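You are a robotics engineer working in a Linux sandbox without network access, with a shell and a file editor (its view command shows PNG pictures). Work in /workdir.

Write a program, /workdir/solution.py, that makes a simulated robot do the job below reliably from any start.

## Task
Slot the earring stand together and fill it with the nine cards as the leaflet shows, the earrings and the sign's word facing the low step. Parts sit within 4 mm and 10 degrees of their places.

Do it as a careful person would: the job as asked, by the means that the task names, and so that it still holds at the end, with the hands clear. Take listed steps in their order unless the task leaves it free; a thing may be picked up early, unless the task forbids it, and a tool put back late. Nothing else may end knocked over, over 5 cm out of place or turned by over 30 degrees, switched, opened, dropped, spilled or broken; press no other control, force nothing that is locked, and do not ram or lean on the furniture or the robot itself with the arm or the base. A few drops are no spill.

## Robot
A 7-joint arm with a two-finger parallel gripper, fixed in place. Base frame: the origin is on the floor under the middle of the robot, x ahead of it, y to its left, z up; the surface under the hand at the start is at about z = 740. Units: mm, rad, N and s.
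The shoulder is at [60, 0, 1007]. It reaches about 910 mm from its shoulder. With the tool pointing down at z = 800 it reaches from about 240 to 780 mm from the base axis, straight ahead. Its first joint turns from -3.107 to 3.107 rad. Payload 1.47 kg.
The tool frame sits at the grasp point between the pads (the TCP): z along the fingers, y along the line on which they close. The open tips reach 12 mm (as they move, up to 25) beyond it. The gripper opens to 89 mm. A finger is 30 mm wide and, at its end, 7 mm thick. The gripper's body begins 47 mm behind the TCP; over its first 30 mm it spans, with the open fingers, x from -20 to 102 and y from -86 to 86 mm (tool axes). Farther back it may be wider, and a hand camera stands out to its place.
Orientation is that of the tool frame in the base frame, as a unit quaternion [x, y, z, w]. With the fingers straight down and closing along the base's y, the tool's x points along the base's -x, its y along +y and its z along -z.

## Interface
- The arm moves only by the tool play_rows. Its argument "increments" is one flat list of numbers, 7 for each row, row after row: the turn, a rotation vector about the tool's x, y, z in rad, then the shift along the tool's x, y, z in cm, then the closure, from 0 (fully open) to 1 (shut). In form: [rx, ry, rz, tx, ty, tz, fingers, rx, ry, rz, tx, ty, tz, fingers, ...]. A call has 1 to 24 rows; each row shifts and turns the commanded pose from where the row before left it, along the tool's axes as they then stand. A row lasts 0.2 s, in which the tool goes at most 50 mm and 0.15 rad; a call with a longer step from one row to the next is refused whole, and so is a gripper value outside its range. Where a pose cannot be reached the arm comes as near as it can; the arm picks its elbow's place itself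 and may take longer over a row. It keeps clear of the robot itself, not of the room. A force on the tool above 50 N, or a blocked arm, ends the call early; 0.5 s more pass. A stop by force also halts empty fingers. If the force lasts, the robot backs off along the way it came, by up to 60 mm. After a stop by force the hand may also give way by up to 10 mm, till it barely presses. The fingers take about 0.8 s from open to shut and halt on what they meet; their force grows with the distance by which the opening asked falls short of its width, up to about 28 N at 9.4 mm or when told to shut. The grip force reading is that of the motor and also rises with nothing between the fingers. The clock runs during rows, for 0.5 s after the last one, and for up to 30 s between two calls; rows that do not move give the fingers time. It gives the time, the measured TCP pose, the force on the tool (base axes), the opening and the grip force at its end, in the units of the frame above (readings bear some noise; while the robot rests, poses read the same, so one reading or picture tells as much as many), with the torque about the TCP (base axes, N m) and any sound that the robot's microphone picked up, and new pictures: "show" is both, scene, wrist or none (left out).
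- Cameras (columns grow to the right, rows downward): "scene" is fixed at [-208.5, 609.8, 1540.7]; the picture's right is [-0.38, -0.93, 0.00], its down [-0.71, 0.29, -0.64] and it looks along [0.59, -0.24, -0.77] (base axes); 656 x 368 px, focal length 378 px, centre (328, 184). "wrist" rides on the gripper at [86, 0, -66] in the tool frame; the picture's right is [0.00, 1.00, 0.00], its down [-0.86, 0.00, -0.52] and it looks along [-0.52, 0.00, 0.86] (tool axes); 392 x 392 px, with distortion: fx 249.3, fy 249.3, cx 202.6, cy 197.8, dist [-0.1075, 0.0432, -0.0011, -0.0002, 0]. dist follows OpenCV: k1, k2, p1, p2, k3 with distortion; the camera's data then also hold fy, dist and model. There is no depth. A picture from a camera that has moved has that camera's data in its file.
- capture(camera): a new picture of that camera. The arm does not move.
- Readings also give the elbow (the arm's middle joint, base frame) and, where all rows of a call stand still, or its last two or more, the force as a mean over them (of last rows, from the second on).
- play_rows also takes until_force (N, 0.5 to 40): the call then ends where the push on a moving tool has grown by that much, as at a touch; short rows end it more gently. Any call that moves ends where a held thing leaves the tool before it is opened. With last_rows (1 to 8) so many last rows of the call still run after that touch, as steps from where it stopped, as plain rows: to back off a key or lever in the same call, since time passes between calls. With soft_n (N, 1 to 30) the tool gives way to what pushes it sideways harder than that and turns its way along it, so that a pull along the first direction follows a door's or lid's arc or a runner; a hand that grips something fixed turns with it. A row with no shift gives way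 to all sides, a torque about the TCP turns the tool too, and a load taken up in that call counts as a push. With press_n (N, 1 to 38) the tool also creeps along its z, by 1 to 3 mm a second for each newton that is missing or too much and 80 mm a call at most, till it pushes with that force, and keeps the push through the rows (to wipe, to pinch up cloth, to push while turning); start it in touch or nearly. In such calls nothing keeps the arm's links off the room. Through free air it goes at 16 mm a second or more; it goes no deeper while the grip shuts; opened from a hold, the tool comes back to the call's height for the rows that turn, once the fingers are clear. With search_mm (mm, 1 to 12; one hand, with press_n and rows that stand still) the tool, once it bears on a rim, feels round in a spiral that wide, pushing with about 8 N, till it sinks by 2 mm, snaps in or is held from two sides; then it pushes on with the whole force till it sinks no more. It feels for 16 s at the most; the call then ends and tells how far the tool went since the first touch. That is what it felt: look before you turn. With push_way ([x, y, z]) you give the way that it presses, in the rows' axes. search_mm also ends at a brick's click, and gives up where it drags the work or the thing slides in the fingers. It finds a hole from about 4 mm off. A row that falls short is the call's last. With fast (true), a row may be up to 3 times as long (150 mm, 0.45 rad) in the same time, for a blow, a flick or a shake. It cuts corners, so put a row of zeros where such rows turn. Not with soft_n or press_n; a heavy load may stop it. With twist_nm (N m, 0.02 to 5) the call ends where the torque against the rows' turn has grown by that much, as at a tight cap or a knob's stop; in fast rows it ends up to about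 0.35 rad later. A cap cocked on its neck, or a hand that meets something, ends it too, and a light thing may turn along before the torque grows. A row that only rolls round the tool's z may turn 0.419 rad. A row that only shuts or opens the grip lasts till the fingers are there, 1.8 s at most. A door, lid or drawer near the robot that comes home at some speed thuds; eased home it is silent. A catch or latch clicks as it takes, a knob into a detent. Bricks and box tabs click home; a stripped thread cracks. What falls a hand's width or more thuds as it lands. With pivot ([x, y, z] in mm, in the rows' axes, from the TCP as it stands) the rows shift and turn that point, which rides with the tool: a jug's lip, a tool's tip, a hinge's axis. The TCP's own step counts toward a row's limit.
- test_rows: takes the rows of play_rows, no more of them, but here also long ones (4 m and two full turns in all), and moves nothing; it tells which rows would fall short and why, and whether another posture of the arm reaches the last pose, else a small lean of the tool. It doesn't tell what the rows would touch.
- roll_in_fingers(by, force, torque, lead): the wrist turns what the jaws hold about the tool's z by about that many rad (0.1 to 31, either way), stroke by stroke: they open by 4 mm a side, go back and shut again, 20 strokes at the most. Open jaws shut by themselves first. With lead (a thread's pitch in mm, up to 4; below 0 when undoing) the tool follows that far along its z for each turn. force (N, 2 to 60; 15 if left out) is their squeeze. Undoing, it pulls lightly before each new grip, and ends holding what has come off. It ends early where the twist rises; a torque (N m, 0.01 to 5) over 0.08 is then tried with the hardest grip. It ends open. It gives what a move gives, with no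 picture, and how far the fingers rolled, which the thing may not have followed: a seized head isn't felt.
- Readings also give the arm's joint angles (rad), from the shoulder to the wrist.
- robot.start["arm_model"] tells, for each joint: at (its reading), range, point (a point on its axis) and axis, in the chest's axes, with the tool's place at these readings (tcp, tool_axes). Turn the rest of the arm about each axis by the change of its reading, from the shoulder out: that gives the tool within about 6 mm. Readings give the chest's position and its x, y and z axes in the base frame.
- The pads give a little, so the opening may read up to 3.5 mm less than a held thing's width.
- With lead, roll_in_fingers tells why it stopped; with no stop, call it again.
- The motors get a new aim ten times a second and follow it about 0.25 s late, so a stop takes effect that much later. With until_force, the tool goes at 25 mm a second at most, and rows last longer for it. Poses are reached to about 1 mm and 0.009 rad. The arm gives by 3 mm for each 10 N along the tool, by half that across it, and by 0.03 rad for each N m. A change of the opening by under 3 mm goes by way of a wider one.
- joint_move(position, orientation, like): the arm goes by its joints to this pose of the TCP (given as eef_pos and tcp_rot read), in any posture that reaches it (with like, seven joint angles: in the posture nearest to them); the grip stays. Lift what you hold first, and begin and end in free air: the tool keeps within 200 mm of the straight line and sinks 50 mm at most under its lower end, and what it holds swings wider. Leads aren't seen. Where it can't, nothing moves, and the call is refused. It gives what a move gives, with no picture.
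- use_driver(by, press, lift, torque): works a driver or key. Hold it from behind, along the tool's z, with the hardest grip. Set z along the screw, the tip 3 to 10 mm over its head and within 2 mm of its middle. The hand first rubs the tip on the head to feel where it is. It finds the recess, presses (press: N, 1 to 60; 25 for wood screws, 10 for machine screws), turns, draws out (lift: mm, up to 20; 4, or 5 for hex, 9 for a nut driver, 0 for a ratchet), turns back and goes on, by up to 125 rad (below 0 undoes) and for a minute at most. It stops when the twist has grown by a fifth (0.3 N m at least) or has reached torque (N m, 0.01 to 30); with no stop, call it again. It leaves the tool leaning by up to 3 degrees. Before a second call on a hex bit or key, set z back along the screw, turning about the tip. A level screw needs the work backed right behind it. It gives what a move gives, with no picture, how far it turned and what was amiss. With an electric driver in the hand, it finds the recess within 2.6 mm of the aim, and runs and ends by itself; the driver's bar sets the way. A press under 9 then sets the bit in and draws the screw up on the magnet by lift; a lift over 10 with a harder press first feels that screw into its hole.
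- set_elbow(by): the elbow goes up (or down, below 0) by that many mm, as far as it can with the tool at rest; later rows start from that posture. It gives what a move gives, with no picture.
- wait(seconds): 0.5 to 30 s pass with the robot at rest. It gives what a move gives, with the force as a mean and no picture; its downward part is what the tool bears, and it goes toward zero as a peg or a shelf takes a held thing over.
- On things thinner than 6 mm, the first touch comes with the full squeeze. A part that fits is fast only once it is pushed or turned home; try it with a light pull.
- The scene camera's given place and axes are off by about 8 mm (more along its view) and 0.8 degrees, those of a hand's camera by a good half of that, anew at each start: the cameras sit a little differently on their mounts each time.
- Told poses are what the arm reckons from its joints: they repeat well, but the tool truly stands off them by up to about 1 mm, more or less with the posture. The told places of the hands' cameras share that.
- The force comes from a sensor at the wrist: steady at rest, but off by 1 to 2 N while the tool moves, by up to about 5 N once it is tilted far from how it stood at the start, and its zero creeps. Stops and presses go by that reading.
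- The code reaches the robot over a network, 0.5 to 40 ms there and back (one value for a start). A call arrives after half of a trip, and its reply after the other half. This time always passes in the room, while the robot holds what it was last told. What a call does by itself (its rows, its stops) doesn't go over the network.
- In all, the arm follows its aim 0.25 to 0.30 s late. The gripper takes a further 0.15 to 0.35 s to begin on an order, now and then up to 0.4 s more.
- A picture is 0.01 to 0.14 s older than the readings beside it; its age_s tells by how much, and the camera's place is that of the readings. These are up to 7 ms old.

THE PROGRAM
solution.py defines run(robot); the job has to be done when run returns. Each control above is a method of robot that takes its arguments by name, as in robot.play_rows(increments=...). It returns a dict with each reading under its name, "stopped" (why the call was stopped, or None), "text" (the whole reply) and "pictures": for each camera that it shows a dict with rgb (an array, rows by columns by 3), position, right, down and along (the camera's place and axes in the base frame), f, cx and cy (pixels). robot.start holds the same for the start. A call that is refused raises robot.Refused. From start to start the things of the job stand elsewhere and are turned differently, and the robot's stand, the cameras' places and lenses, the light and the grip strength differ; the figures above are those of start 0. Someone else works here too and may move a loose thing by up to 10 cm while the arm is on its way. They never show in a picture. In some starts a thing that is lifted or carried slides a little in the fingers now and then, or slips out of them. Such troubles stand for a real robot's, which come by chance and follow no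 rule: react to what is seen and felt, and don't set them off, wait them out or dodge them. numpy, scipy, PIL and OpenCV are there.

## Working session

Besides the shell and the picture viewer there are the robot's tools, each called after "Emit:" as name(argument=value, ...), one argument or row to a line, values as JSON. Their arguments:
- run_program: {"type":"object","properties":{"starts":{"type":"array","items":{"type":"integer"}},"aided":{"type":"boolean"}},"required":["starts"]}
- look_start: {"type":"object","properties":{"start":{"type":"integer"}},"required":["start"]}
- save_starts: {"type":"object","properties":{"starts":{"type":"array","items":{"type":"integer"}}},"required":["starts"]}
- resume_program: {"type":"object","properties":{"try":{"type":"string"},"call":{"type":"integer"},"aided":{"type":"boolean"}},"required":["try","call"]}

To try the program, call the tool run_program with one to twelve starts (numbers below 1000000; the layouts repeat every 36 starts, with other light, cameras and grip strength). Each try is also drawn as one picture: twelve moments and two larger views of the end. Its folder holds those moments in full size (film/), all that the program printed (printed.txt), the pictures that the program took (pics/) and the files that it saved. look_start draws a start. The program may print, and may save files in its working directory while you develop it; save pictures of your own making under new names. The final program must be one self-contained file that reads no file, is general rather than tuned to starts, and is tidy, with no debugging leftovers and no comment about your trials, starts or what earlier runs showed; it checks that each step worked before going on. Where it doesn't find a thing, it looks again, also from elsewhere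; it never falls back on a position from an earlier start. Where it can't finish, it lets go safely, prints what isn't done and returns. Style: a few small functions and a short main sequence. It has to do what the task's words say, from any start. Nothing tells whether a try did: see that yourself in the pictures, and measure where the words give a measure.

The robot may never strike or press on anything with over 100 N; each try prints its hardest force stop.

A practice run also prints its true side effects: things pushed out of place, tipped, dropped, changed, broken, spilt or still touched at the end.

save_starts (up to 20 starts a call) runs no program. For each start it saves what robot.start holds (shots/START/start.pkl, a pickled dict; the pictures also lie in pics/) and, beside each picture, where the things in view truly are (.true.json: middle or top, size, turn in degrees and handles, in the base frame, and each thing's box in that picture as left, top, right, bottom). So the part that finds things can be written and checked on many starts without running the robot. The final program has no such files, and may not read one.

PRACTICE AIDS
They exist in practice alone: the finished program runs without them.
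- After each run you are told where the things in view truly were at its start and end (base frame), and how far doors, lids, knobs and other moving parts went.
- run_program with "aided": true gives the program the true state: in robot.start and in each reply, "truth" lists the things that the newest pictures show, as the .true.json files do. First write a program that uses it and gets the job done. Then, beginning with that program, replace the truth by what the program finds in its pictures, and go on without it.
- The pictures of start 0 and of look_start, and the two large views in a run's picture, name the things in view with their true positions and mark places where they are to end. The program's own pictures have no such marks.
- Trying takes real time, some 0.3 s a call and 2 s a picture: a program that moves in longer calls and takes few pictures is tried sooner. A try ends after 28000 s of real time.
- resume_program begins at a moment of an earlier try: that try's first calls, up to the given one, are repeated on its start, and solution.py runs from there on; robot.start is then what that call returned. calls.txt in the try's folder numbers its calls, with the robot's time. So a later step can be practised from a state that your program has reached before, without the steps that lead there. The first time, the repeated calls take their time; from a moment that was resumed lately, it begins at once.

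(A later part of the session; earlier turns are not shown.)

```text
    b.look_from(b.over(*v)); print(v,twist(inv(a.aim)@a.pose).round(4),a.reply['joint angles'],a.stretch(a.pose).round(),a.span)
    ~~~~~~~~~~~^^^^^^^^^^^^
  File "solution.py", line 560, in look_from
    self.travel(self.arm.within_reach(tool))
    ~~~~~~~~~~~^^^^^^^^^^^^^^^^^^^^^^^^^^^^^
  File "solution.py", line 553, in travel
    raise Trouble("the arm was stopped on its way")
<run_path>.Trouble: the arm was stopped on its way

start 14: the program ran to its end; ended at 40 s after 23 calls; force stops 0; side effects: none; picture: runs/008_start14/film.png
truly, at the start (base frame, mm): stepped side middle [575.0, 441.0, 847.0], turned -45.0 degrees; stepped side middle [639.0, 377.0, 847.0], turned -45.0 degrees; slotted rail middle [456.0, 258.0, 761.0], turned -45.0 degrees; red disc earring card middle [148.0, 650.0, 786.0], turned -45.0 degrees; teal disc earring card middle [231.0, 645.0, 786.0], turned -45.0 degrees; yellow disc earring card middle [65.0, 655.0, 786.0], turned -45.0 degrees; slotted rail middle [513.0, 284.0, 761.0], turned 138.0 degrees; teal drop earring card middle [143.0, 733.0, 786.0], turned -45.0 degrees; yellow drop earring card middle [153.0, 567.0, 786.0], turned -45.0 degrees; red drop earring card middle [192.0, 606.0, 786.0], turned -45.0 degrees; slotted rail middle [532.0, 334.0, 761.0], turned -45.0 degrees; yellow bar earring card middle [109.0, 611.0, 786.0], turned -45.0 degrees; red bar earring card middle [104.0, 694.0, 786.0], turned -45.0 degrees; teal bar earring card middle [187.0, 689.0, 786.0], turned -45.0 degrees; earrings sign middle [272.0, 760.0, 773.0], turned -45.0 degrees; earring stand board middle [378.0, 527.0, 753.0], turned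 -45.0 degrees
truly, at the end (base frame, mm): stepped side middle [575.0, 441.0, 847.0], turned -45.0 degrees; stepped side middle [639.0, 377.0, 847.0], turned -45.0 degrees; slotted rail middle [456.0, 258.0, 761.0], turned -45.0 degrees; red disc earring card middle [148.0, 650.0, 786.0], turned -45.0 degrees; teal disc earring card middle [231.0, 645.0, 786.0], turned -45.0 degrees; yellow disc earring card middle [65.0, 655.0, 786.0], turned -45.0 degrees; slotted rail middle [513.0, 284.0, 761.0], turned 138.0 degrees; teal drop earring card middle [143.0, 733.0, 786.0], turned -45.0 degrees; yellow drop earring card middle [153.0, 567.0, 786.0], turned -45.0 degrees; red drop earring card middle [192.0, 606.0, 786.0], turned -45.0 degrees; slotted rail middle [532.0, 334.0, 761.0], turned -45.0 degrees; yellow bar earring card middle [109.0, 611.0, 786.0], turned -45.0 degrees; red bar earring card middle [104.0, 694.0, 786.0], turned -45.0 degrees; teal bar earring card middle [187.0, 689.0, 786.0], turned -45.0 degrees; earrings sign middle [272.0, 760.0, 773.0], turned -45.0 degrees; earring stand board middle [378.0, 527.0, 753.0], turned -45.0 degrees
   # 1 play_rows ['mean force: [0.26, 0.25, 0.33]']
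(20, -30, 260, 180, 0.3) [ 0.0116 -0.009  -0.0039  0.0001 -0.      0.0003] [0.817, 0.463, 0.066, 1.326, 0.278, 1.335, -1.539] 580.0 648.7747820326729
   # 3 play_rows ['mean force: [-0.01, -0.13, 0.01]']
(30, -20, 130, 180, 0.5) [ 0.0525  0.1679  0.4391  0.0027 -0.0015 -0.0012] [0.724, 0.6, 0.096, 1.52, 0.511, 1.079, -1.817] 546.0 648.7747820326729
   # 5 play_rows ['mean force: [-0.04, -0.04, 0.14]']
(-70, -20, 130, 180, -0.25) [-0.599  -0.2213 -0.0664 -0.0017  0.0029  0.0009] [1.267, 0.789, -0.133, 1.145, -0.14, 1.306, -1.143] 604.0 648.7747820326729
   # 7 play_rows ['mean force: [-0.08, -0.16, 0.21]']
(0, -40, 140, 90, 0.15) [ 0.1463  0.1054  0.2356 -0.0001  0.0011  0.0013] [1.342, 0.457, -0.374, 1.73, 0.171, 0.84, 0.127] 511.0 648.7747820326729
   # 9 play_rows ['mean force: [-0.29, -0.24, 0.3]']
(-20, -20, 140, 0, 0.35) [ 0.1139 -0.2091  0.2916 -0.0008  0.0004  0.002 ] [1.583, 0.862, -0.723, 1.203, 0.194, 1.319, 1.766] 597.0 648.7747820326729
   # 11 play_rows ['mean force: [0.11, -0.33, 0.31]']
(270, -60, 250, 20, 0.3) [ 0.0959 -0.2339 -0.2246 -0.0018  0.0019 -0.001 ] [1.382, 0.391, -0.876, 1.653, 0.047, 1.068, 0.984] 526.0 648.7747820326729
(300, -70, 250, 160, 0.45) [ 0.3788  0.0644 -0.2612  0.0017 -0.0035 -0.0001] [0.689, 0.447, -0.471, 1.435, 0.642, 1.435, -1.892] 559.0 648.7747820326729
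   # 16 play_rows ['mean force: [-0.03, -0.05, 0.06]']
(-230, -80, 200, 180, 0.4) [ 0.1631  0.623   0.0215  0.0047  0.0006 -0.0014] [1.368, 0.553, -0.145, 1.405, 0.504, 1.058, -1.328] 566.0 648.7747820326729
   # 18 play_rows ['mean force: [-0.06, -0.21, -0.08]']
(-250, -170, 100, 255, -0.2) [-0.2854 -0.3957 -0.371  -0.0057 -0.0009 -0.0003] [1.607, 0.49, -0.094, 1.758, -0.171, 0.791, -2.026] 505.0 648.7747820326729
   # 20 play_rows ['mean force: [-0.02, -0.34, 0.2]']
(-250, -115, 100, 255, -0.2) [ 0.0616 -0.2615 -0.296  -0.0015 -0.0016  0.0012] [1.536, 0.627, -0.084, 1.541, -0.148, 0.862, -2.105] 546.0 648.7747820326729
   # 22 play_rows ['mean force: [-0.29, -0.42, 0.46]']
(-250, -60, 100, 255, -0.2) [-0.1321 -0.054   0.1194 -0.0017 -0.0015  0.001 ] [1.466, 0.791, -0.068, 1.265, -0.129, 0.963, -2.178] 589.0 648.7747820326729

start 17: the program ran to its end; ended at 42 s after 23 calls; force stops 0; side effects: none; picture: runs/008_start17/film.png
truly, at the start (base frame, mm): stepped side middle [540.0, 334.0, 847.0], turned -45.0 degrees; stepped side middle [603.0, 271.0, 847.0], turned -45.0 degrees; slotted rail middle [496.0, 475.0, 761.0], turned -55.0 degrees; red disc earring card middle [113.0, 544.0, 786.0], turned -45.0 degrees; teal disc earring card middle [195.0, 539.0, 786.0], turned -45.0 degrees; yellow disc earring card middle [30.0, 549.0, 786.0], turned -45.0 degrees; slotted rail middle [503.0, 148.0, 761.0], turned -45.0 degrees; teal drop earring card middle [107.0, 626.0, 786.0], turned -45.0 degrees; yellow drop earring card middle [117.0, 461.0, 786.0], turned -45.0 degrees; red drop earring card middle [156.0, 500.0, 786.0], turned -45.0 degrees; slotted rail middle [698.0, 288.0, 761.0], turned 53.0 degrees; yellow bar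 earring card middle [74.0, 505.0, 786.0], turned -45.0 degrees; red bar earring card middle [69.0, 588.0, 786.0], turned -45.0 degrees; teal bar earring card middle [151.0, 583.0, 786.0], turned -45.0 degrees; earrings sign middle [237.0, 654.0, 773.0], turned -45.0 degrees; earring stand board middle [343.0, 421.0, 753.0], turned -45.0 degrees
truly, at the end (base frame, mm): stepped side middle [540.0, 334.0, 847.0], turned -45.0 degrees; stepped side middle [603.0, 271.0, 847.0], turned -45.0 degrees; slotted rail middle [496.0, 475.0, 761.0], turned -55.0 degrees; red disc earring card middle [113.0, 544.0, 786.0], turned -45.0 degrees; teal disc earring card middle [195.0, 539.0, 786.0], turned -45.0 degrees; yellow disc earring card middle [30.0, 549.0, 786.0], turned -45.0 degrees; slotted rail middle [503.0, 148.0, 761.0], turned -45.0 degrees; teal drop earring card middle [107.0, 626.0, 786.0], turned -45.0 degrees; yellow drop earring card middle [117.0, 461.0, 786.0], turned -45.0 degrees; red drop earring card middle [156.0, 500.0, 786.0], turned -45.0 degrees; slotted rail middle [698.0, 288.0, 761.0], turned 53.0 degrees; yellow bar earring card middle [74.0, 505.0, 786.0], turned -45.0 degrees; red bar earring card middle [69.0, 588.0, 786.0], turned -45.0 degrees; teal bar earring card middle [151.0, 583.0, 786.0], turned -45.0 degrees; earrings sign middle [237.0, 654.0, 773.0], turned -45.0 degrees; earring stand board middle [343.0, 421.0, 753.0], turned -45.0 degrees
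   # 1 play_rows ['mean force: [-0.16, 0.08, -0.14]']
(20, -30, 260, 180, 0.3) [-0.0057 -0.0082 -0.0046  0.0001  0.0001 -0.0001] [1.105, 0.01, -0.262, 1.927, 0.326, 1.204, -1.63] 468.0 648.8096296402368
   # 3 play_rows ['mean force: [-0.33, -0.02, -0.48]']
(30, -20, 130, 180, 0.5) [ 0.1758  0.244   0.1027  0.0018 -0.0032  0.0011] [1.073, 0.223, -0.325, 2.079, 0.695, 0.995, -2.03] 425.0 648.8096296402368
   # 5 play_rows ['mean force: [0.44, 0.1, 0.01]']
(-70, -20, 130, 180, -0.25) [ 0.0732  0.2668 -0.0304 -0.0006 -0.004   0.0014] [1.506, 0.356, -0.305, 1.847, -0.145, 1.063, -1.063] 487.0 648.8096296402368
   # 7 play_rows ['mean force: [-0.08, 0.13, 0.23]']
(0, -40, 140, 90, 0.15) [ 0.0553 -0.0979  0.3113  0.0019 -0.0032 -0.0021] [1.454, 0.051, -0.424, 2.258, -0.019, 0.695, 0.258] 391.0 648.8096296402368
   # 9 play_rows ['mean force: [0.5, -0.07, 0.2]']
(-20, -20, 140, 0, 0.35) [-0.0435 -0.7294  0.2321 -0.001   0.0027 -0.0033] [1.717, 0.356, -0.595, 1.888, -0.15, 1.084, 2.0] 478.0 648.8096296402368
   # 11 play_rows ['mean force: [0.53, 0.13, 0.3]']
(270, -60, 250, 20, 0.3) [ 0.0383 -0.1312 -0.2691  0.0002 -0.0057 -0.0014] [1.501, -0.194, -0.89, 2.117, -0.473, 1.044, 1.262] 421.0 648.8096296402368
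(300, -70, 250, 160, 0.45) [ 0.6179  0.1382  0.0832 -0.0029 -0.0004  0.0001] [2.087, -1.079, -1.349, 1.871, -0.632, 1.421, -1.143] 474.0 648.8096296402368
   # 16 play_rows ['mean force: [-0.58, 0.0, -0.44]']
(-230, -80, 200, 180, 0.4) [ 0.1445  0.2428  0.3143 -0.0003  0.0056  0.0021] [2.032, 0.185, -0.721, 1.988, 0.614, 0.888, -1.386] 448.0 648.8096296402368
   # 18 play_rows ['mean force: [-0.16, 0.39, 0.19]']
(-250, -170, 100, 255, -0.2) [-0.3421  0.1479 -0.2253  0.002  -0.0008 -0.0016] [2.246, 0.236, -0.597, 2.185, -0.082, 0.679, -1.939] 409.0 648.8096296402368
   # 20 play_rows ['mean force: [-0.22, -0.06, 0.35]']
(-250, -115, 100, 255, -0.2) [ 0.0177 -0.1425  0.1303  0.0016 -0.0006 -0.001 ] [2.115, 0.349, -0.562, 2.047, 0.012, 0.7, -2.086] 443.0 648.8096296402368
   # 22 play_rows ['mean force: [-0.08, 0.2, 0.32]']
(-250, -60, 100, 255, -0.2) [ 0.0151 -0.2145 -0.0209  0.0016 -0.0006 -0.0011] [1.981, 0.468, -0.517, 1.878, 0.084, 0.744, -2.203] 481.0 648.8096296402368

start 24: the program ran to its end; ended at 41 s after 23 calls; force stops 0; side effects: none; picture: runs/008_start24/film.png
truly, at the start (base frame, mm): stepped side middle [610.0, 334.0, 847.0], turned -45.0 degrees; stepped side middle [674.0, 271.0, 847.0], turned -45.0 degrees; slotted rail middle [477.0, 114.0, 749.0], turned 134.0 degrees; red disc earring card middle [183.0, 544.0, 786.0], turned -45.0 degrees; teal disc earring card middle [266.0, 539.0, 786.0], turned -45.0 degrees; yellow disc earring card middle [101.0, 549.0, 786.0], turned -45.0 degrees; slotted rail middle [549.0, 356.0, 761.0], turned 50.0 degrees; teal drop earring card middle [178.0, 626.0, 786.0], turned -45.0 degrees; yellow drop earring card middle [188.0, 461.0, 786.0], turned -45.0 degrees;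 red drop earring card middle [227.0, 500.0, 786.0], turned -45.0 degrees; slotted rail middle [733.0, 198.0, 754.0], turned -127.0 degrees; yellow bar earring card middle [144.0, 505.0, 786.0], turned -45.0 degrees; red bar earring card middle [139.0, 588.0, 786.0], turned -45.0 degrees; teal bar earring card middle [222.0, 583.0, 786.0], turned -45.0 degrees; earrings sign middle [308.0, 654.0, 773.0], turned -45.0 degrees; earring stand base middle [431.0, 438.0, 761.0], turned -45.0 degrees
truly, at the end (base frame, mm): stepped side middle [610.0, 334.0, 847.0], turned -45.0 degrees; stepped side middle [674.0, 271.0, 847.0], turned -45.0 degrees; slotted rail middle [477.0, 114.0, 749.0], turned 134.0 degrees; red disc earring card middle [183.0, 544.0, 786.0], turned -45.0 degrees; teal disc earring card middle [266.0, 539.0, 786.0], turned -45.0 degrees; yellow disc earring card middle [101.0, 549.0, 786.0], turned -45.0 degrees; slotted rail middle [549.0, 356.0, 761.0], turned 50.0 degrees; teal drop earring card middle [178.0, 626.0, 786.0], turned -45.0 degrees; yellow drop earring card middle [188.0, 461.0, 786.0], turned -45.0 degrees; red drop earring card middle [227.0, 500.0, 786.0], turned -45.0 degrees; slotted rail middle [733.0, 198.0, 754.0], turned -127.0 degrees; yellow bar earring card middle [144.0, 505.0, 786.0], turned -45.0 degrees; red bar earring card middle [139.0, 588.0, 786.0], turned -45.0 degrees; teal bar earring card middle [222.0, 583.0, 786.0], turned -45.0 degrees; earrings sign middle [308.0, 654.0, 773.0], turned -45.0 degrees; earring stand board middle [414.0, 421.0, 753.0], turned -45.0 degrees
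   # 1 play_rows ['mean force: [0.12, 0.09, -0.09]']
(20, -30, 260, 180, 0.3) [-0.0007  0.0045  0.0017  0.      0.     -0.0001] [0.496, 0.241, 0.223, 1.642, 0.26, 1.279, -1.67] 528.0 648.8638108795498
   # 3 play_rows ['mean force: [0.32, -0.03, -0.41]']
(30, -20, 130, 180, 0.5) [-0.2471 -0.0426  0.2096 -0.0007 -0.0016  0.0006] [0.41, 0.424, 0.241, 1.799, 0.464, 1.031, -1.93] 494.0 648.8638108795498
   # 5 play_rows ['mean force: [0.14, -0.26, -0.05]']
(-70, -20, 130, 180, -0.25) [-0.1057  0.1046  0.1757 -0.001  -0.0006  0.0036] [0.97, 0.478, 0.105, 1.646, -0.318, 1.124, -1.08] 526.0 648.8638108795498
   # 7 play_rows ['mean force: [0.04, -0.08, -0.09]']
(0, -40, 140, 90, 0.15) [ 0.0183  0.0911 -0.4382  0.0024 -0.0006 -0.0007] [0.955, 0.211, -0.101, 2.047, 0.007, 0.737, 0.117] 443.0 648.8638108795498
   # 9 play_rows ['mean force: [-0.12, -0.18, -0.04]']
(-20, -20, 140, 0, 0.35) [-0.3318  0.0342  0.4695  0.0058  0.001  -0.0014] [1.311, 0.463, -0.36, 1.698, -0.208, 1.098, 1.916] 517.0 648.8638108795498
   # 11 play_rows ['mean force: [0.34, -0.17, 0.0]']
(270, -60, 250, 20, 0.3) [ 0.2613 -0.0644  0.0672  0.0017 -0.0001  0.0007] [0.913, 0.141, -0.504, 1.855, -0.201, 0.983, 1.004] 485.0 648.8638108795498
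(300, -70, 250, 160, 0.45) [ 0.3274 -0.0743  0.4296 -0.0031 -0.0004  0.0009] [0.497, 0.389, -0.478, 1.506, 0.6, 1.477, -2.033] 547.0 648.8638108795498
   # 16 play_rows ['mean force: [0.25, 0.04, -0.26]']
(-230, -80, 200, 180, 0.4) [ 0.3796  0.1784  0.1368 -0.0014 -0.0023  0.0001] [1.189, 0.251, -0.038, 1.84, 0.468, 0.934, -1.412] 485.0 648.8638108795498
   # 18 play_rows ['mean force: [0.16, 0.42, -0.43]']
(-250, -170, 100, 255, -0.2) [-0.1008 -0.03   -0.1159 -0.0006 -0.0018  0.0007] [1.377, 0.223, 0.068, 2.152, -0.293, 0.672, -1.948] 416.0 648.8638108795498
   # 20 play_rows ['mean force: [0.0, 0.03, -0.06]']
(-250, -115, 100, 255, -0.2) [-0.1768 -0.055   0.0281  0.0006  0.0004  0.0006] [1.319, 0.347, 0.061, 1.977, -0.272, 0.712, -2.04] 457.0 648.8638108795498
   # 22 play_rows ['mean force: [0.21, 0.29, -0.16]']
(-250, -60, 100, 255, -0.2) [-0.1129  0.0904 -0.0549  0.0006  0.0004  0.0006] [1.269, 0.48, 0.061, 1.778, -0.257, 0.768, -2.117] 501.0 648.8638108795498

start 28: the program ran to its end; ended at 41 s after 23 calls; force stops 0; side effects: none; picture: runs/008_start28/film.png
truly, at the start (base frame, mm): stepped side middle [610.0, 334.0, 847.0], turned -45.0 degrees; stepped side middle [674.0, 271.0, 847.0], turned -45.0 degrees; slotted rail middle [340.0, 243.0, 749.0], turned 136.0 degrees; red disc earring card middle [183.0, 544.0, 786.0], turned -45.0 degrees; teal disc earring card middle [266.0, 539.0, 786.0], turned -45.0 degrees; yellow disc earring card middle [101.0, 549.0, 786.0], turned -45.0 degrees; slotted rail middle [567.0, 85.0, 761.0], turned -12.0 degrees; teal drop earring card middle [178.0, 626.0, 786.0], turned -45.0 degrees; yellow drop earring card middle [188.0, 461.0, 786.0], turned -45.0 degrees; red drop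 earring card middle [227.0, 500.0, 786.0], turned -45.0 degrees; slotted rail middle [568.0, 228.0, 761.0], turned -45.0 degrees; yellow bar earring card middle [144.0, 505.0, 786.0], turned -45.0 degrees; red bar earring card middle [139.0, 588.0, 786.0], turned -45.0 degrees; teal bar earring card middle [222.0, 583.0, 786.0], turned -45.0 degrees; earrings sign middle [308.0, 654.0, 773.0], turned -45.0 degrees; earring stand board middle [414.0, 421.0, 753.0], turned -45.0 degrees
truly, at the end (base frame, mm): stepped side middle [610.0, 334.0, 847.0], turned -45.0 degrees; stepped side middle [674.0, 271.0, 847.0], turned -45.0 degrees; slotted rail middle [340.0, 243.0, 749.0], turned 136.0 degrees; red disc earring card middle [183.0, 544.0, 786.0], turned -45.0 degrees; teal disc earring card middle [266.0, 539.0, 786.0], turned -45.0 degrees; yellow disc earring card middle [101.0, 549.0, 786.0], turned -45.0 degrees; slotted rail middle [567.0, 85.0, 761.0], turned -12.0 degrees; teal drop earring card middle [178.0, 626.0, 786.0], turned -45.0 degrees; yellow drop earring card middle [188.0, 461.0, 786.0], turned -45.0 degrees; red drop earring card middle [227.0, 500.0, 786.0], turned -45.0 degrees; slotted rail middle [568.0, 228.0, 761.0], turned -45.0 degrees; yellow bar earring card middle [144.0, 505.0, 786.0], turned -45.0 degrees; red bar earring card middle [139.0, 588.0, 786.0], turned -45.0 degrees; teal bar earring card middle [222.0, 583.0, 786.0], turned -45.0 degrees; earrings sign middle [308.0, 654.0, 773.0], turned -45.0 degrees; earring stand board middle [414.0, 421.0, 753.0], turned -45.0 degrees
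   # 1 play_rows ['mean force: [-0.28, 0.35, -0.17]']
(20, -30, 260, 180, 0.3) [-0.0025  0.0042 -0.0019  0.      0.      0.    ] [1.026, 0.251, -0.379, 1.632, 0.4, 1.337, -1.806] 528.0 648.8002794355875
   # 3 play_rows ['mean force: [-0.07, 0.34, -0.01]']
(30, -20, 130, 180, 0.5) [ 0.0969 -0.1096  0.2473 -0.     -0.0017  0.0002] [0.883, 0.436, -0.304, 1.77, 0.682, 1.161, -2.105] 495.0 648.8002794355875
   # 5 play_rows ['mean force: [0.15, 0.0, 0.24]']
(-70, -20, 130, 180, -0.25) [ 0.2183 -0.0726 -0.2093 -0.0039  0.0025  0.0009] [1.459, 0.475, -0.464, 1.717, -0.037, 1.051, -1.3] 514.0 648.8002794355875
   # 7 play_rows ['mean force: [0.03, -0.01, 0.86]']
(0, -40, 140, 90, 0.15) [-0.368   0.1737  0.3431 -0.0015  0.0046  0.0028] [1.569, 0.255, -0.737, 2.073, 0.234, 0.735, -0.084] 435.0 648.8002794355875
   # 9 play_rows ['mean force: [0.22, 0.07, 0.12]']
(-20, -20, 140, 0, 0.35) [-0.4247 -0.1828 -0.0673  0.0045  0.0002 -0.0005] [1.859, 0.675, -1.042, 1.74, 0.253, 1.079, 1.574] 508.0 648.8002794355875
   # 11 play_rows ['mean force: [0.45, -0.2, 0.53]']
(270, -60, 250, 20, 0.3) [ 0.2611  0.1354 -0.2379 -0.0002  0.0029  0.0016] [1.501, 0.311, -1.18, 1.845, 0.086, 0.962, 0.768] 488.0 648.8002794355875
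(300, -70, 250, 160, 0.45) [-0.3954 -0.0168 -0.1427  0.0023  0.002   0.0035] [0.654, 0.499, -0.717, 1.415, 0.719, 1.583, -2.121] 561.0 648.8002794355875
   # 16 play_rows ['mean force: [-0.53, 0.32, -0.12]']
(-230, -80, 200, 180, 0.4) [ 0.3055  0.0981 -0.0924 -0.0008  0.0009 -0.0026] [1.484, 0.225, -0.347, 1.883, 0.555, 0.97, -1.51] 474.0 648.8002794355875
   # 18 play_rows ['mean force: [-0.06, 0.35, 0.28]']
(-250, -170, 100, 255, -0.2) [ 0.0975  0.465  -0.0418  0.0031 -0.0041  0.0003] [1.693, 0.178, -0.236, 2.225, -0.209, 0.634, -2.039] 398.0 648.8002794355875
   # 20 play_rows ['mean force: [0.21, 0.05, 0.89]']
(-250, -115, 100, 255, -0.2) [ 0.1959  0.0542  0.0335  0.0011 -0.0047  0.0009] [1.614, 0.302, -0.229, 2.058, -0.147, 0.663, -2.155] 439.0 648.8002794355875
   # 22 play_rows ['mean force: [0.14, 0.31, 0.91]']
(-250, -60, 100, 255, -0.2) [-0.2515  0.0829 -0.1703  0.0012 -0.0044  0.0007] [1.531, 0.436, -0.209, 1.862, -0.094, 0.716, -2.25] 484.0 648.8002794355875

start 29: the program crashed; ended at 31 s after 16 calls; force stops 0; side effects: none; picture: runs/008_start29/film.png
truly, at the start (base frame, mm): stepped side middle [540.0, 405.0, 847.0], turned -45.0 degrees; stepped side middle [603.0, 342.0, 847.0], turned -45.0 degrees; slotted rail middle [421.0, 223.0, 761.0], turned -45.0 degrees; red disc earring card middle [113.0, 615.0, 786.0], turned -45.0 degrees; teal disc earring card middle [195.0, 610.0, 786.0], turned -45.0 degrees; yellow disc earring card middle [30.0, 620.0, 786.0], turned -45.0 degrees; slotted rail middle [459.0, 261.0, 761.0], turned -45.0 degrees; teal drop earring card middle [107.0, 697.0, 786.0], turned -45.0 degrees; yellow drop earring card middle [117.0, 532.0, 786.0], turned -45.0 degrees; red drop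 earring card middle [156.0, 571.0, 786.0], turned -45.0 degrees; slotted rail middle [684.0, 293.0, 752.0], turned -136.0 degrees; yellow bar earring card middle [74.0, 576.0, 786.0], turned -45.0 degrees; red bar earring card middle [69.0, 658.0, 786.0], turned -45.0 degrees; teal bar earring card middle [151.0, 653.0, 786.0], turned -45.0 degrees; earrings sign middle [237.0, 725.0, 773.0], turned -45.0 degrees
truly, at the end (base frame, mm): stepped side middle [540.0, 405.0, 847.0], turned -45.0 degrees; stepped side middle [603.0, 342.0, 847.0], turned -45.0 degrees; slotted rail middle [421.0, 223.0, 761.0], turned -45.0 degrees; red disc earring card middle [113.0, 615.0, 786.0], turned -45.0 degrees; teal disc earring card middle [195.0, 610.0, 786.0], turned -45.0 degrees; yellow disc earring card middle [30.0, 620.0, 786.0], turned -45.0 degrees; slotted rail middle [459.0, 261.0, 761.0], turned -45.0 degrees; teal drop earring card middle [107.0, 697.0, 786.0], turned -45.0 degrees; yellow drop earring card middle [117.0, 532.0, 786.0], turned -45.0 degrees; red drop earring card middle [156.0, 571.0, 786.0], turned -45.0 degrees; slotted rail middle [684.0, 293.0, 752.0], turned -136.0 degrees; yellow bar earring card middle [74.0, 576.0, 786.0], turned -45.0 degrees; red bar earring card middle [69.0, 658.0, 786.0], turned -45.0 degrees; teal bar earring card middle [151.0, 653.0, 786.0], turned -45.0 degrees; earrings sign middle [237.0, 725.0, 773.0], turned -45.0 degrees; earring stand base middle [361.0, 509.0, 761.0], turned -45.0 degrees
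   # 1 play_rows ['mean force: [0.08, 0.16, -0.25]']
(20, -30, 260, 180, 0.3) [-0.0019  0.001   0.0052 -0.0001  0.0001 -0.0001] [1.515, 0.354, -0.764, 1.585, 0.559, 1.333, -1.719] 534.0 648.7691225723752
   # 3 play_rows ['mean force: [0.07, 0.08, -0.31]']
(30, -20, 130, 180, 0.5) [-0.0727  0.221   0.1213  0.0018 -0.0002  0.0034] [1.377, 0.531, -0.686, 1.749, 0.915, 1.187, -2.053] 496.0 648.7691225723752
   # 5 play_rows ['mean force: [-0.05, 0.18, 0.26]']
(-70, -20, 130, 180, -0.25) [-0.2626 -0.1305 -0.4992  0.0005 -0.0007  0.0004] [1.824, 0.785, -0.86, 1.435, 0.351, 1.237, -1.379] 563.0 648.7691225723752
   # 7 play_rows ['mean force: [-0.07, 0.07, 0.2]']
(0, -40, 140, 90, 0.15) [ 0.1919 -0.0371 -0.1781  0.0002 -0.0035  0.0026] [2.089, 0.653, -1.216, 1.899, 0.728, 0.955, -0.209] 467.0 648.7691225723752
   # 9 play_rows ['mean force: [0.02, 0.3, 0.13]']
(-20, -20, 140, 0, 0.35) [ 0.4441 -0.0471 -0.0907  0.0012 -0.0002 -0.0013] [2.026, 1.131, -1.4, 1.459, 0.763, 1.417, 1.459] 553.0 648.7691225723752
   # 11 play_rows ['mean force: [0.27, -0.05, 0.25]']
(270, -60, 250, 20, 0.3) [-0.0828 -0.2203  0.03    0.0011  0.0019 -0.0008] [1.913, 0.752, -1.618, 1.854, 0.593, 1.145, 0.599] 479.0 648.7691225723752
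(300, -70, 250, 160, 0.45) [ 0.348   0.1056  0.022  -0.0005  0.      0.0005] [2.428, -0.541, -1.871, 1.712, -0.07, 1.222, -1.48] 515.0 648.7691225723752
   # 16 play_rows ['out of reach, approached as far as the arm can: row 12 (row 12: joint 1 at its end (1 is at the shoulder); short by 10.0 mm and 0.0 rad)']
Traceback (most recent call last):
  File "solution.py", line 597, in run
    _run(_Rec(robot))
    ~~~~^^^^^^^^^^^^^
  File "solution.py", line 578, in run
    b.look_from(b.over(*v)); print(v,twist(inv(a.aim)@a.pose).round(4),a.reply['joint angles'],a.stretch(a.pose).round(),a.span)
    ~~~~~~~~~~~^^^^^^^^^^^^
  File "solution.py", line 560, in look_from
    self.travel(self.arm.within_reach(tool))
    ~~~~~~~~~~~^^^^^^^^^^^^^^^^^^^^^^^^^^^^^
  File "solution.py", line 553, in travel
    raise Trouble("the arm was stopped on its way")
<run_path>.Trouble: the arm was stopped on its way

start 31: the program ran to its end; ended at 42 s after 23 calls; force stops 0; side effects: none; picture: runs/008_start31/film.png
truly, at the start (base frame, mm): stepped side middle [575.0, 370.0, 847.0], turned -45.0 degrees; stepped side middle [639.0, 306.0, 847.0], turned -45.0 degrees; slotted rail middle [476.0, 105.0, 752.0], turned 142.0 degrees; red disc earring card middle [148.0, 579.0, 786.0], turned -45.0 degrees; teal disc earring card middle [231.0, 574.0, 786.0], turned -45.0 degrees; yellow disc earring card middle [65.0, 584.0, 786.0], turned -45.0 degrees; slotted rail middle [494.0, 226.0, 761.0], turned -45.0 degrees; teal drop earring card middle [143.0, 662.0, 786.0], turned -45.0 degrees; yellow drop earring card middle [153.0, 496.0, 786.0], turned -45.0 degrees; red drop earring card middle [192.0, 535.0, 786.0], turned -45.0 degrees; slotted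 rail middle [532.0, 264.0, 761.0], turned -45.0 degrees; yellow bar earring card middle [109.0, 540.0, 786.0], turned -45.0 degrees; red bar earring card middle [104.0, 623.0, 786.0], turned -45.0 degrees; teal bar earring card middle [187.0, 618.0, 786.0], turned -45.0 degrees; earrings sign middle [272.0, 689.0, 773.0], turned -45.0 degrees; earring stand base middle [396.0, 474.0, 761.0], turned -45.0 degrees
truly, at the end (base frame, mm): stepped side middle [575.0, 370.0, 847.0], turned -45.0 degrees; stepped side middle [639.0, 306.0, 847.0], turned -45.0 degrees; slotted rail middle [476.0, 105.0, 752.0], turned 142.0 degrees; red disc earring card middle [148.0, 579.0, 786.0], turned -45.0 degrees; teal disc earring card middle [231.0, 574.0, 786.0], turned -45.0 degrees; yellow disc earring card middle [65.0, 584.0, 786.0], turned -45.0 degrees; slotted rail middle [494.0, 226.0, 761.0], turned -45.0 degrees; teal drop earring card middle [143.0, 662.0, 786.0], turned -45.0 degrees; yellow drop earring card middle [153.0, 496.0, 786.0], turned -45.0 degrees; red drop earring card middle [192.0, 535.0, 786.0], turned -45.0 degrees; slotted rail middle [532.0, 264.0, 761.0], turned -45.0 degrees; yellow bar earring card middle [109.0, 540.0, 786.0], turned -45.0 degrees; red bar earring card middle [104.0, 623.0, 786.0], turned -45.0 degrees; teal bar earring card middle [187.0, 618.0, 786.0], turned -45.0 degrees; earrings sign middle [272.0, 689.0, 773.0], turned -45.0 degrees; earring stand board middle [378.0, 456.0, 753.0], turned -45.0 degrees
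   # 1 play_rows ['mean force: [0.77, 0.28, -0.04]']
(20, -30, 260, 180, 0.3) [-0.004  -0.008  -0.003   0.      0.0001 -0.    ] [0.894, 0.246, -0.045, 1.634, 0.33, 1.26, -1.607] 528.0 648.8535950909711
   # 3 play_rows ['mean force: [1.11, 0.27, -0.07]']
(30, -20, 130, 180, 0.5) [ 0.0563 -0.0862  0.0974 -0.0016 -0.0006 -0.0017] [0.826, 0.41, -0.047, 1.805, 0.618, 1.021, -1.932] 490.0 648.8535950909711
   # 5 play_rows ['mean force: [-0.18, -0.32, 0.07]']
(-70, -20, 130, 180, -0.25) [-0.0088  0.0721 -0.0546 -0.0003 -0.0025  0.0016] [1.347, 0.569, -0.185, 1.513, -0.145, 1.173, -1.103] 551.0 648.8535950909711
   # 7 play_rows ['mean force: [-0.02, 0.12, 0.17]']
(0, -40, 140, 90, 0.15) [ 0.5134 -0.1878  0.2089  0.0011 -0.0019 -0.0018] [1.408, 0.276, -0.41, 1.986, 0.112, 0.757, 0.155] 457.0 648.8535950909711
   # 9 play_rows ['mean force: [-0.56, -0.11, 0.22]']
(-20, -20, 140, 0, 0.35) [ 0.0732  0.1721 -0.06   -0.0002  0.0005 -0.0014] [1.724, 0.637, -0.737, 1.573, 0.082, 1.175, 1.822] 541.0 648.8535950909711
   # 11 play_rows ['mean force: [-0.03, -0.26, -0.13]']
(270, -60, 250, 20, 0.3) [ 0.1129  0.2103  0.1331 -0.0022  0.0029 -0.0024] [1.484, 0.14, -0.923, 1.897, -0.173, 1.005, 1.091] 476.0 648.8535950909711
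(300, -70, 250, 160, 0.45) [-0.4392  0.2529  0.046  -0.0005 -0.0031  0.0021] [1.075, 0.398, -0.986, 1.644, 0.754, 1.482, -2.056] 519.0 648.8535950909711
   # 16 play_rows ['mean force: [0.7, 0.29, -0.01]']
(-230, -80, 200, 180, 0.4) [-0.0909  0.1454 -0.0594 -0.0001 -0.0011 -0.0008] [1.817, 0.414, -0.621, 1.693, 0.703, 1.026, -1.449] 511.0 648.8535950909711
   # 18 play_rows ['mean force: [-0.32, 0.17, -0.25]']
(-250, -170, 100, 255, -0.2) [-0.5015 -0.1691  0.0979 -0.     -0.0006  0.0005] [2.046, 0.393, -0.501, 1.972, 0.016, 0.723, -2.089] 460.0 648.8535950909711
   # 20 play_rows ['mean force: [-0.12, 0.24, -0.04]']
(-250, -115, 100, 255, -0.2) [-0.0757  0.1299  0.2316 -0.     -0.001   0.0008] [1.95, 0.52, -0.496, 1.796, 0.101, 0.773, -2.211] 498.0 648.8535950909711
   # 22 play_rows ['mean force: [-0.01, 0.27, -0.05]']
(-250, -60, 100, 255, -0.2) [-0.248   0.2696 -0.089   0.0002 -0.001   0.0008] [1.817, 0.649, -0.452, 1.581, 0.143, 0.845, -2.29] 539.0 648.8535950909711

start 35: the program ran to its end; ended at 42 s after 23 calls; force stops 0; side effects: none; picture: runs/008_start35/film.png
truly, at the start (base frame, mm): stepped side middle [469.0, 334.0, 847.0], turned -45.0 degrees; stepped side middle [532.0, 271.0, 847.0], turned -45.0 degrees; slotted rail middle [194.0, 382.0, 761.0], turned -44.0 degrees; red disc earring card middle [42.0, 544.0, 786.0], turned -45.0 degrees; teal disc earring card middle [125.0, 539.0, 786.0], turned -45.0 degrees; yellow disc earring card middle [-41.0, 549.0, 786.0], turned -45.0 degrees; slotted rail middle [388.0, 190.0, 761.0], turned -45.0 degrees; teal drop earring card middle [37.0, 626.0, 786.0], turned -45.0 degrees; yellow drop earring card middle [47.0, 461.0, 786.0], turned -45.0 degrees; red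 drop earring card middle [86.0, 500.0, 786.0], turned -45.0 degrees; slotted rail middle [426.0, 228.0, 761.0], turned -45.0 degrees; yellow bar earring card middle [3.0, 505.0, 786.0], turned -45.0 degrees; red bar earring card middle [-2.0, 588.0, 786.0], turned -45.0 degrees; teal bar earring card middle [81.0, 583.0, 786.0], turned -45.0 degrees; earrings sign middle [166.0, 654.0, 773.0], turned -45.0 degrees
truly, at the end (base frame, mm): stepped side middle [469.0, 334.0, 847.0], turned -45.0 degrees; stepped side middle [532.0, 271.0, 847.0], turned -45.0 degrees; slotted rail middle [194.0, 382.0, 761.0], turned -44.0 degrees; red disc earring card middle [42.0, 544.0, 786.0], turned -45.0 degrees; teal disc earring card middle [125.0, 539.0, 786.0], turned -45.0 degrees; yellow disc earring card middle [-41.0, 549.0, 786.0], turned -45.0 degrees; slotted rail middle [388.0, 190.0, 761.0], turned -45.0 degrees; teal drop earring card middle [37.0, 626.0, 786.0], turned -45.0 degrees; yellow drop earring card middle [47.0, 461.0, 786.0], turned -45.0 degrees; red drop earring card middle [86.0, 500.0, 786.0], turned -45.0 degrees; slotted rail middle [426.0, 228.0, 761.0], turned -45.0 degrees; yellow bar earring card middle [3.0, 505.0, 786.0], turned -45.0 degrees; red bar earring card middle [-2.0, 588.0, 786.0], turned -45.0 degrees; teal bar earring card middle [81.0, 583.0, 786.0], turned -45.0 degrees; earrings sign middle [166.0, 654.0, 773.0], turned -45.0 degrees; earring stand board middle [272.0, 421.0, 753.0], turned -45.0 degrees
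   # 1 play_rows ['mean force: [0.06, 0.07, -0.08]']
(20, -30, 260, 180, 0.3) [ 0.0025  0.0075  0.0016 -0.0001 -0.      0.0002] [1.482, -0.117, -0.49, 2.061, 0.265, 1.129, -1.471] 438.0 648.7942565324361
   # 3 play_rows ['mean force: [-0.12, 0.09, -0.24]']
(30, -20, 130, 180, 0.5) [ 0.1526 -0.0154  0.0228  0.0015 -0.0019 -0.0007] [1.41, 0.112, -0.532, 2.236, 0.731, 0.904, -1.969] 385.0 648.7942565324361
   # 5 play_rows ['mean force: [0.04, -0.1, -0.27]']
(-70, -20, 130, 180, -0.25) [-0.0307 -0.4463  0.0711 -0.0009 -0.0023  0.0014] [1.843, 0.354, -0.545, 1.89, -0.044, 1.075, -1.019] 478.0 648.7942565324361
   # 7 play_rows ['mean force: [-0.06, 0.03, -0.13]']
(0, -40, 140, 90, 0.15) [-0.246   0.0661 -0.0296  0.0017 -0.0029  0.0013] [1.854, -0.026, -0.684, 2.335, -0.108, 0.696, 0.463] 370.0 648.7942565324361
   # 9 play_rows ['mean force: [-0.06, 0.03, -0.19]']
(-20, -20, 140, 0, 0.35) [-0.1146  0.3434 -0.042   0.0017  0.0013  0.0005] [1.981, 0.339, -0.742, 1.943, -0.098, 1.108, 2.086] 467.0 648.7942565324361
   # 11 play_rows ['mean force: [0.18, -0.21, -0.06]']
(270, -60, 250, 20, 0.3) [-0.2072  0.2527  0.0871  0.0024  0.0016 -0.0006] [1.777, -0.534, -0.937, 2.248, -0.763, 1.251, 1.593] 379.0 648.7942565324361
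(300, -70, 250, 160, 0.45) [-0.0302  0.2822 -0.026   0.0018  0.0004  0.0011] [2.075, -1.401, -1.136, 2.066, -0.848, 1.574, -0.864] 421.0 648.7942565324361
   # 16 play_rows ['mean force: [-0.32, 0.16, 0.0]']
(-230, -80, 200, 180, 0.4) [ 0.2002 -0.1229  0.2302 -0.002   0.0002  0.0002] [1.955, 0.147, -0.489, 2.018, 0.531, 0.799, -1.215] 444.0 648.7942565324361
   # 18 play_rows ['mean force: [-0.38, 0.23, -0.2]']
(-250, -170, 100, 255, -0.2) [-0.0803 -0.1533  0.045   0.0024  0.0049  0.0047] [2.185, 0.269, -0.41, 2.105, -0.12, 0.737, -1.782] 429.0 648.7942565324361
   # 20 play_rows ['mean force: [-0.18, 0.38, 0.16]']
(-250, -115, 100, 255, -0.2) [-0.2168  0.4459 -0.0083 -0.0017 -0.0014 -0.0009] [2.077, 0.363, -0.4, 1.984, -0.072, 0.744, -1.909] 457.0 648.7942565324361
   # 22 play_rows ['mean force: [-0.09, 0.04, 0.12]']
(-250, -60, 100, 255, -0.2) [ 0.2521  0.1269 -0.1184 -0.0002 -0.001  -0.0025] [2.0, 0.473, -0.415, 1.836, 0.005, 0.777, -2.039] 491.0 648.7942565324361
```

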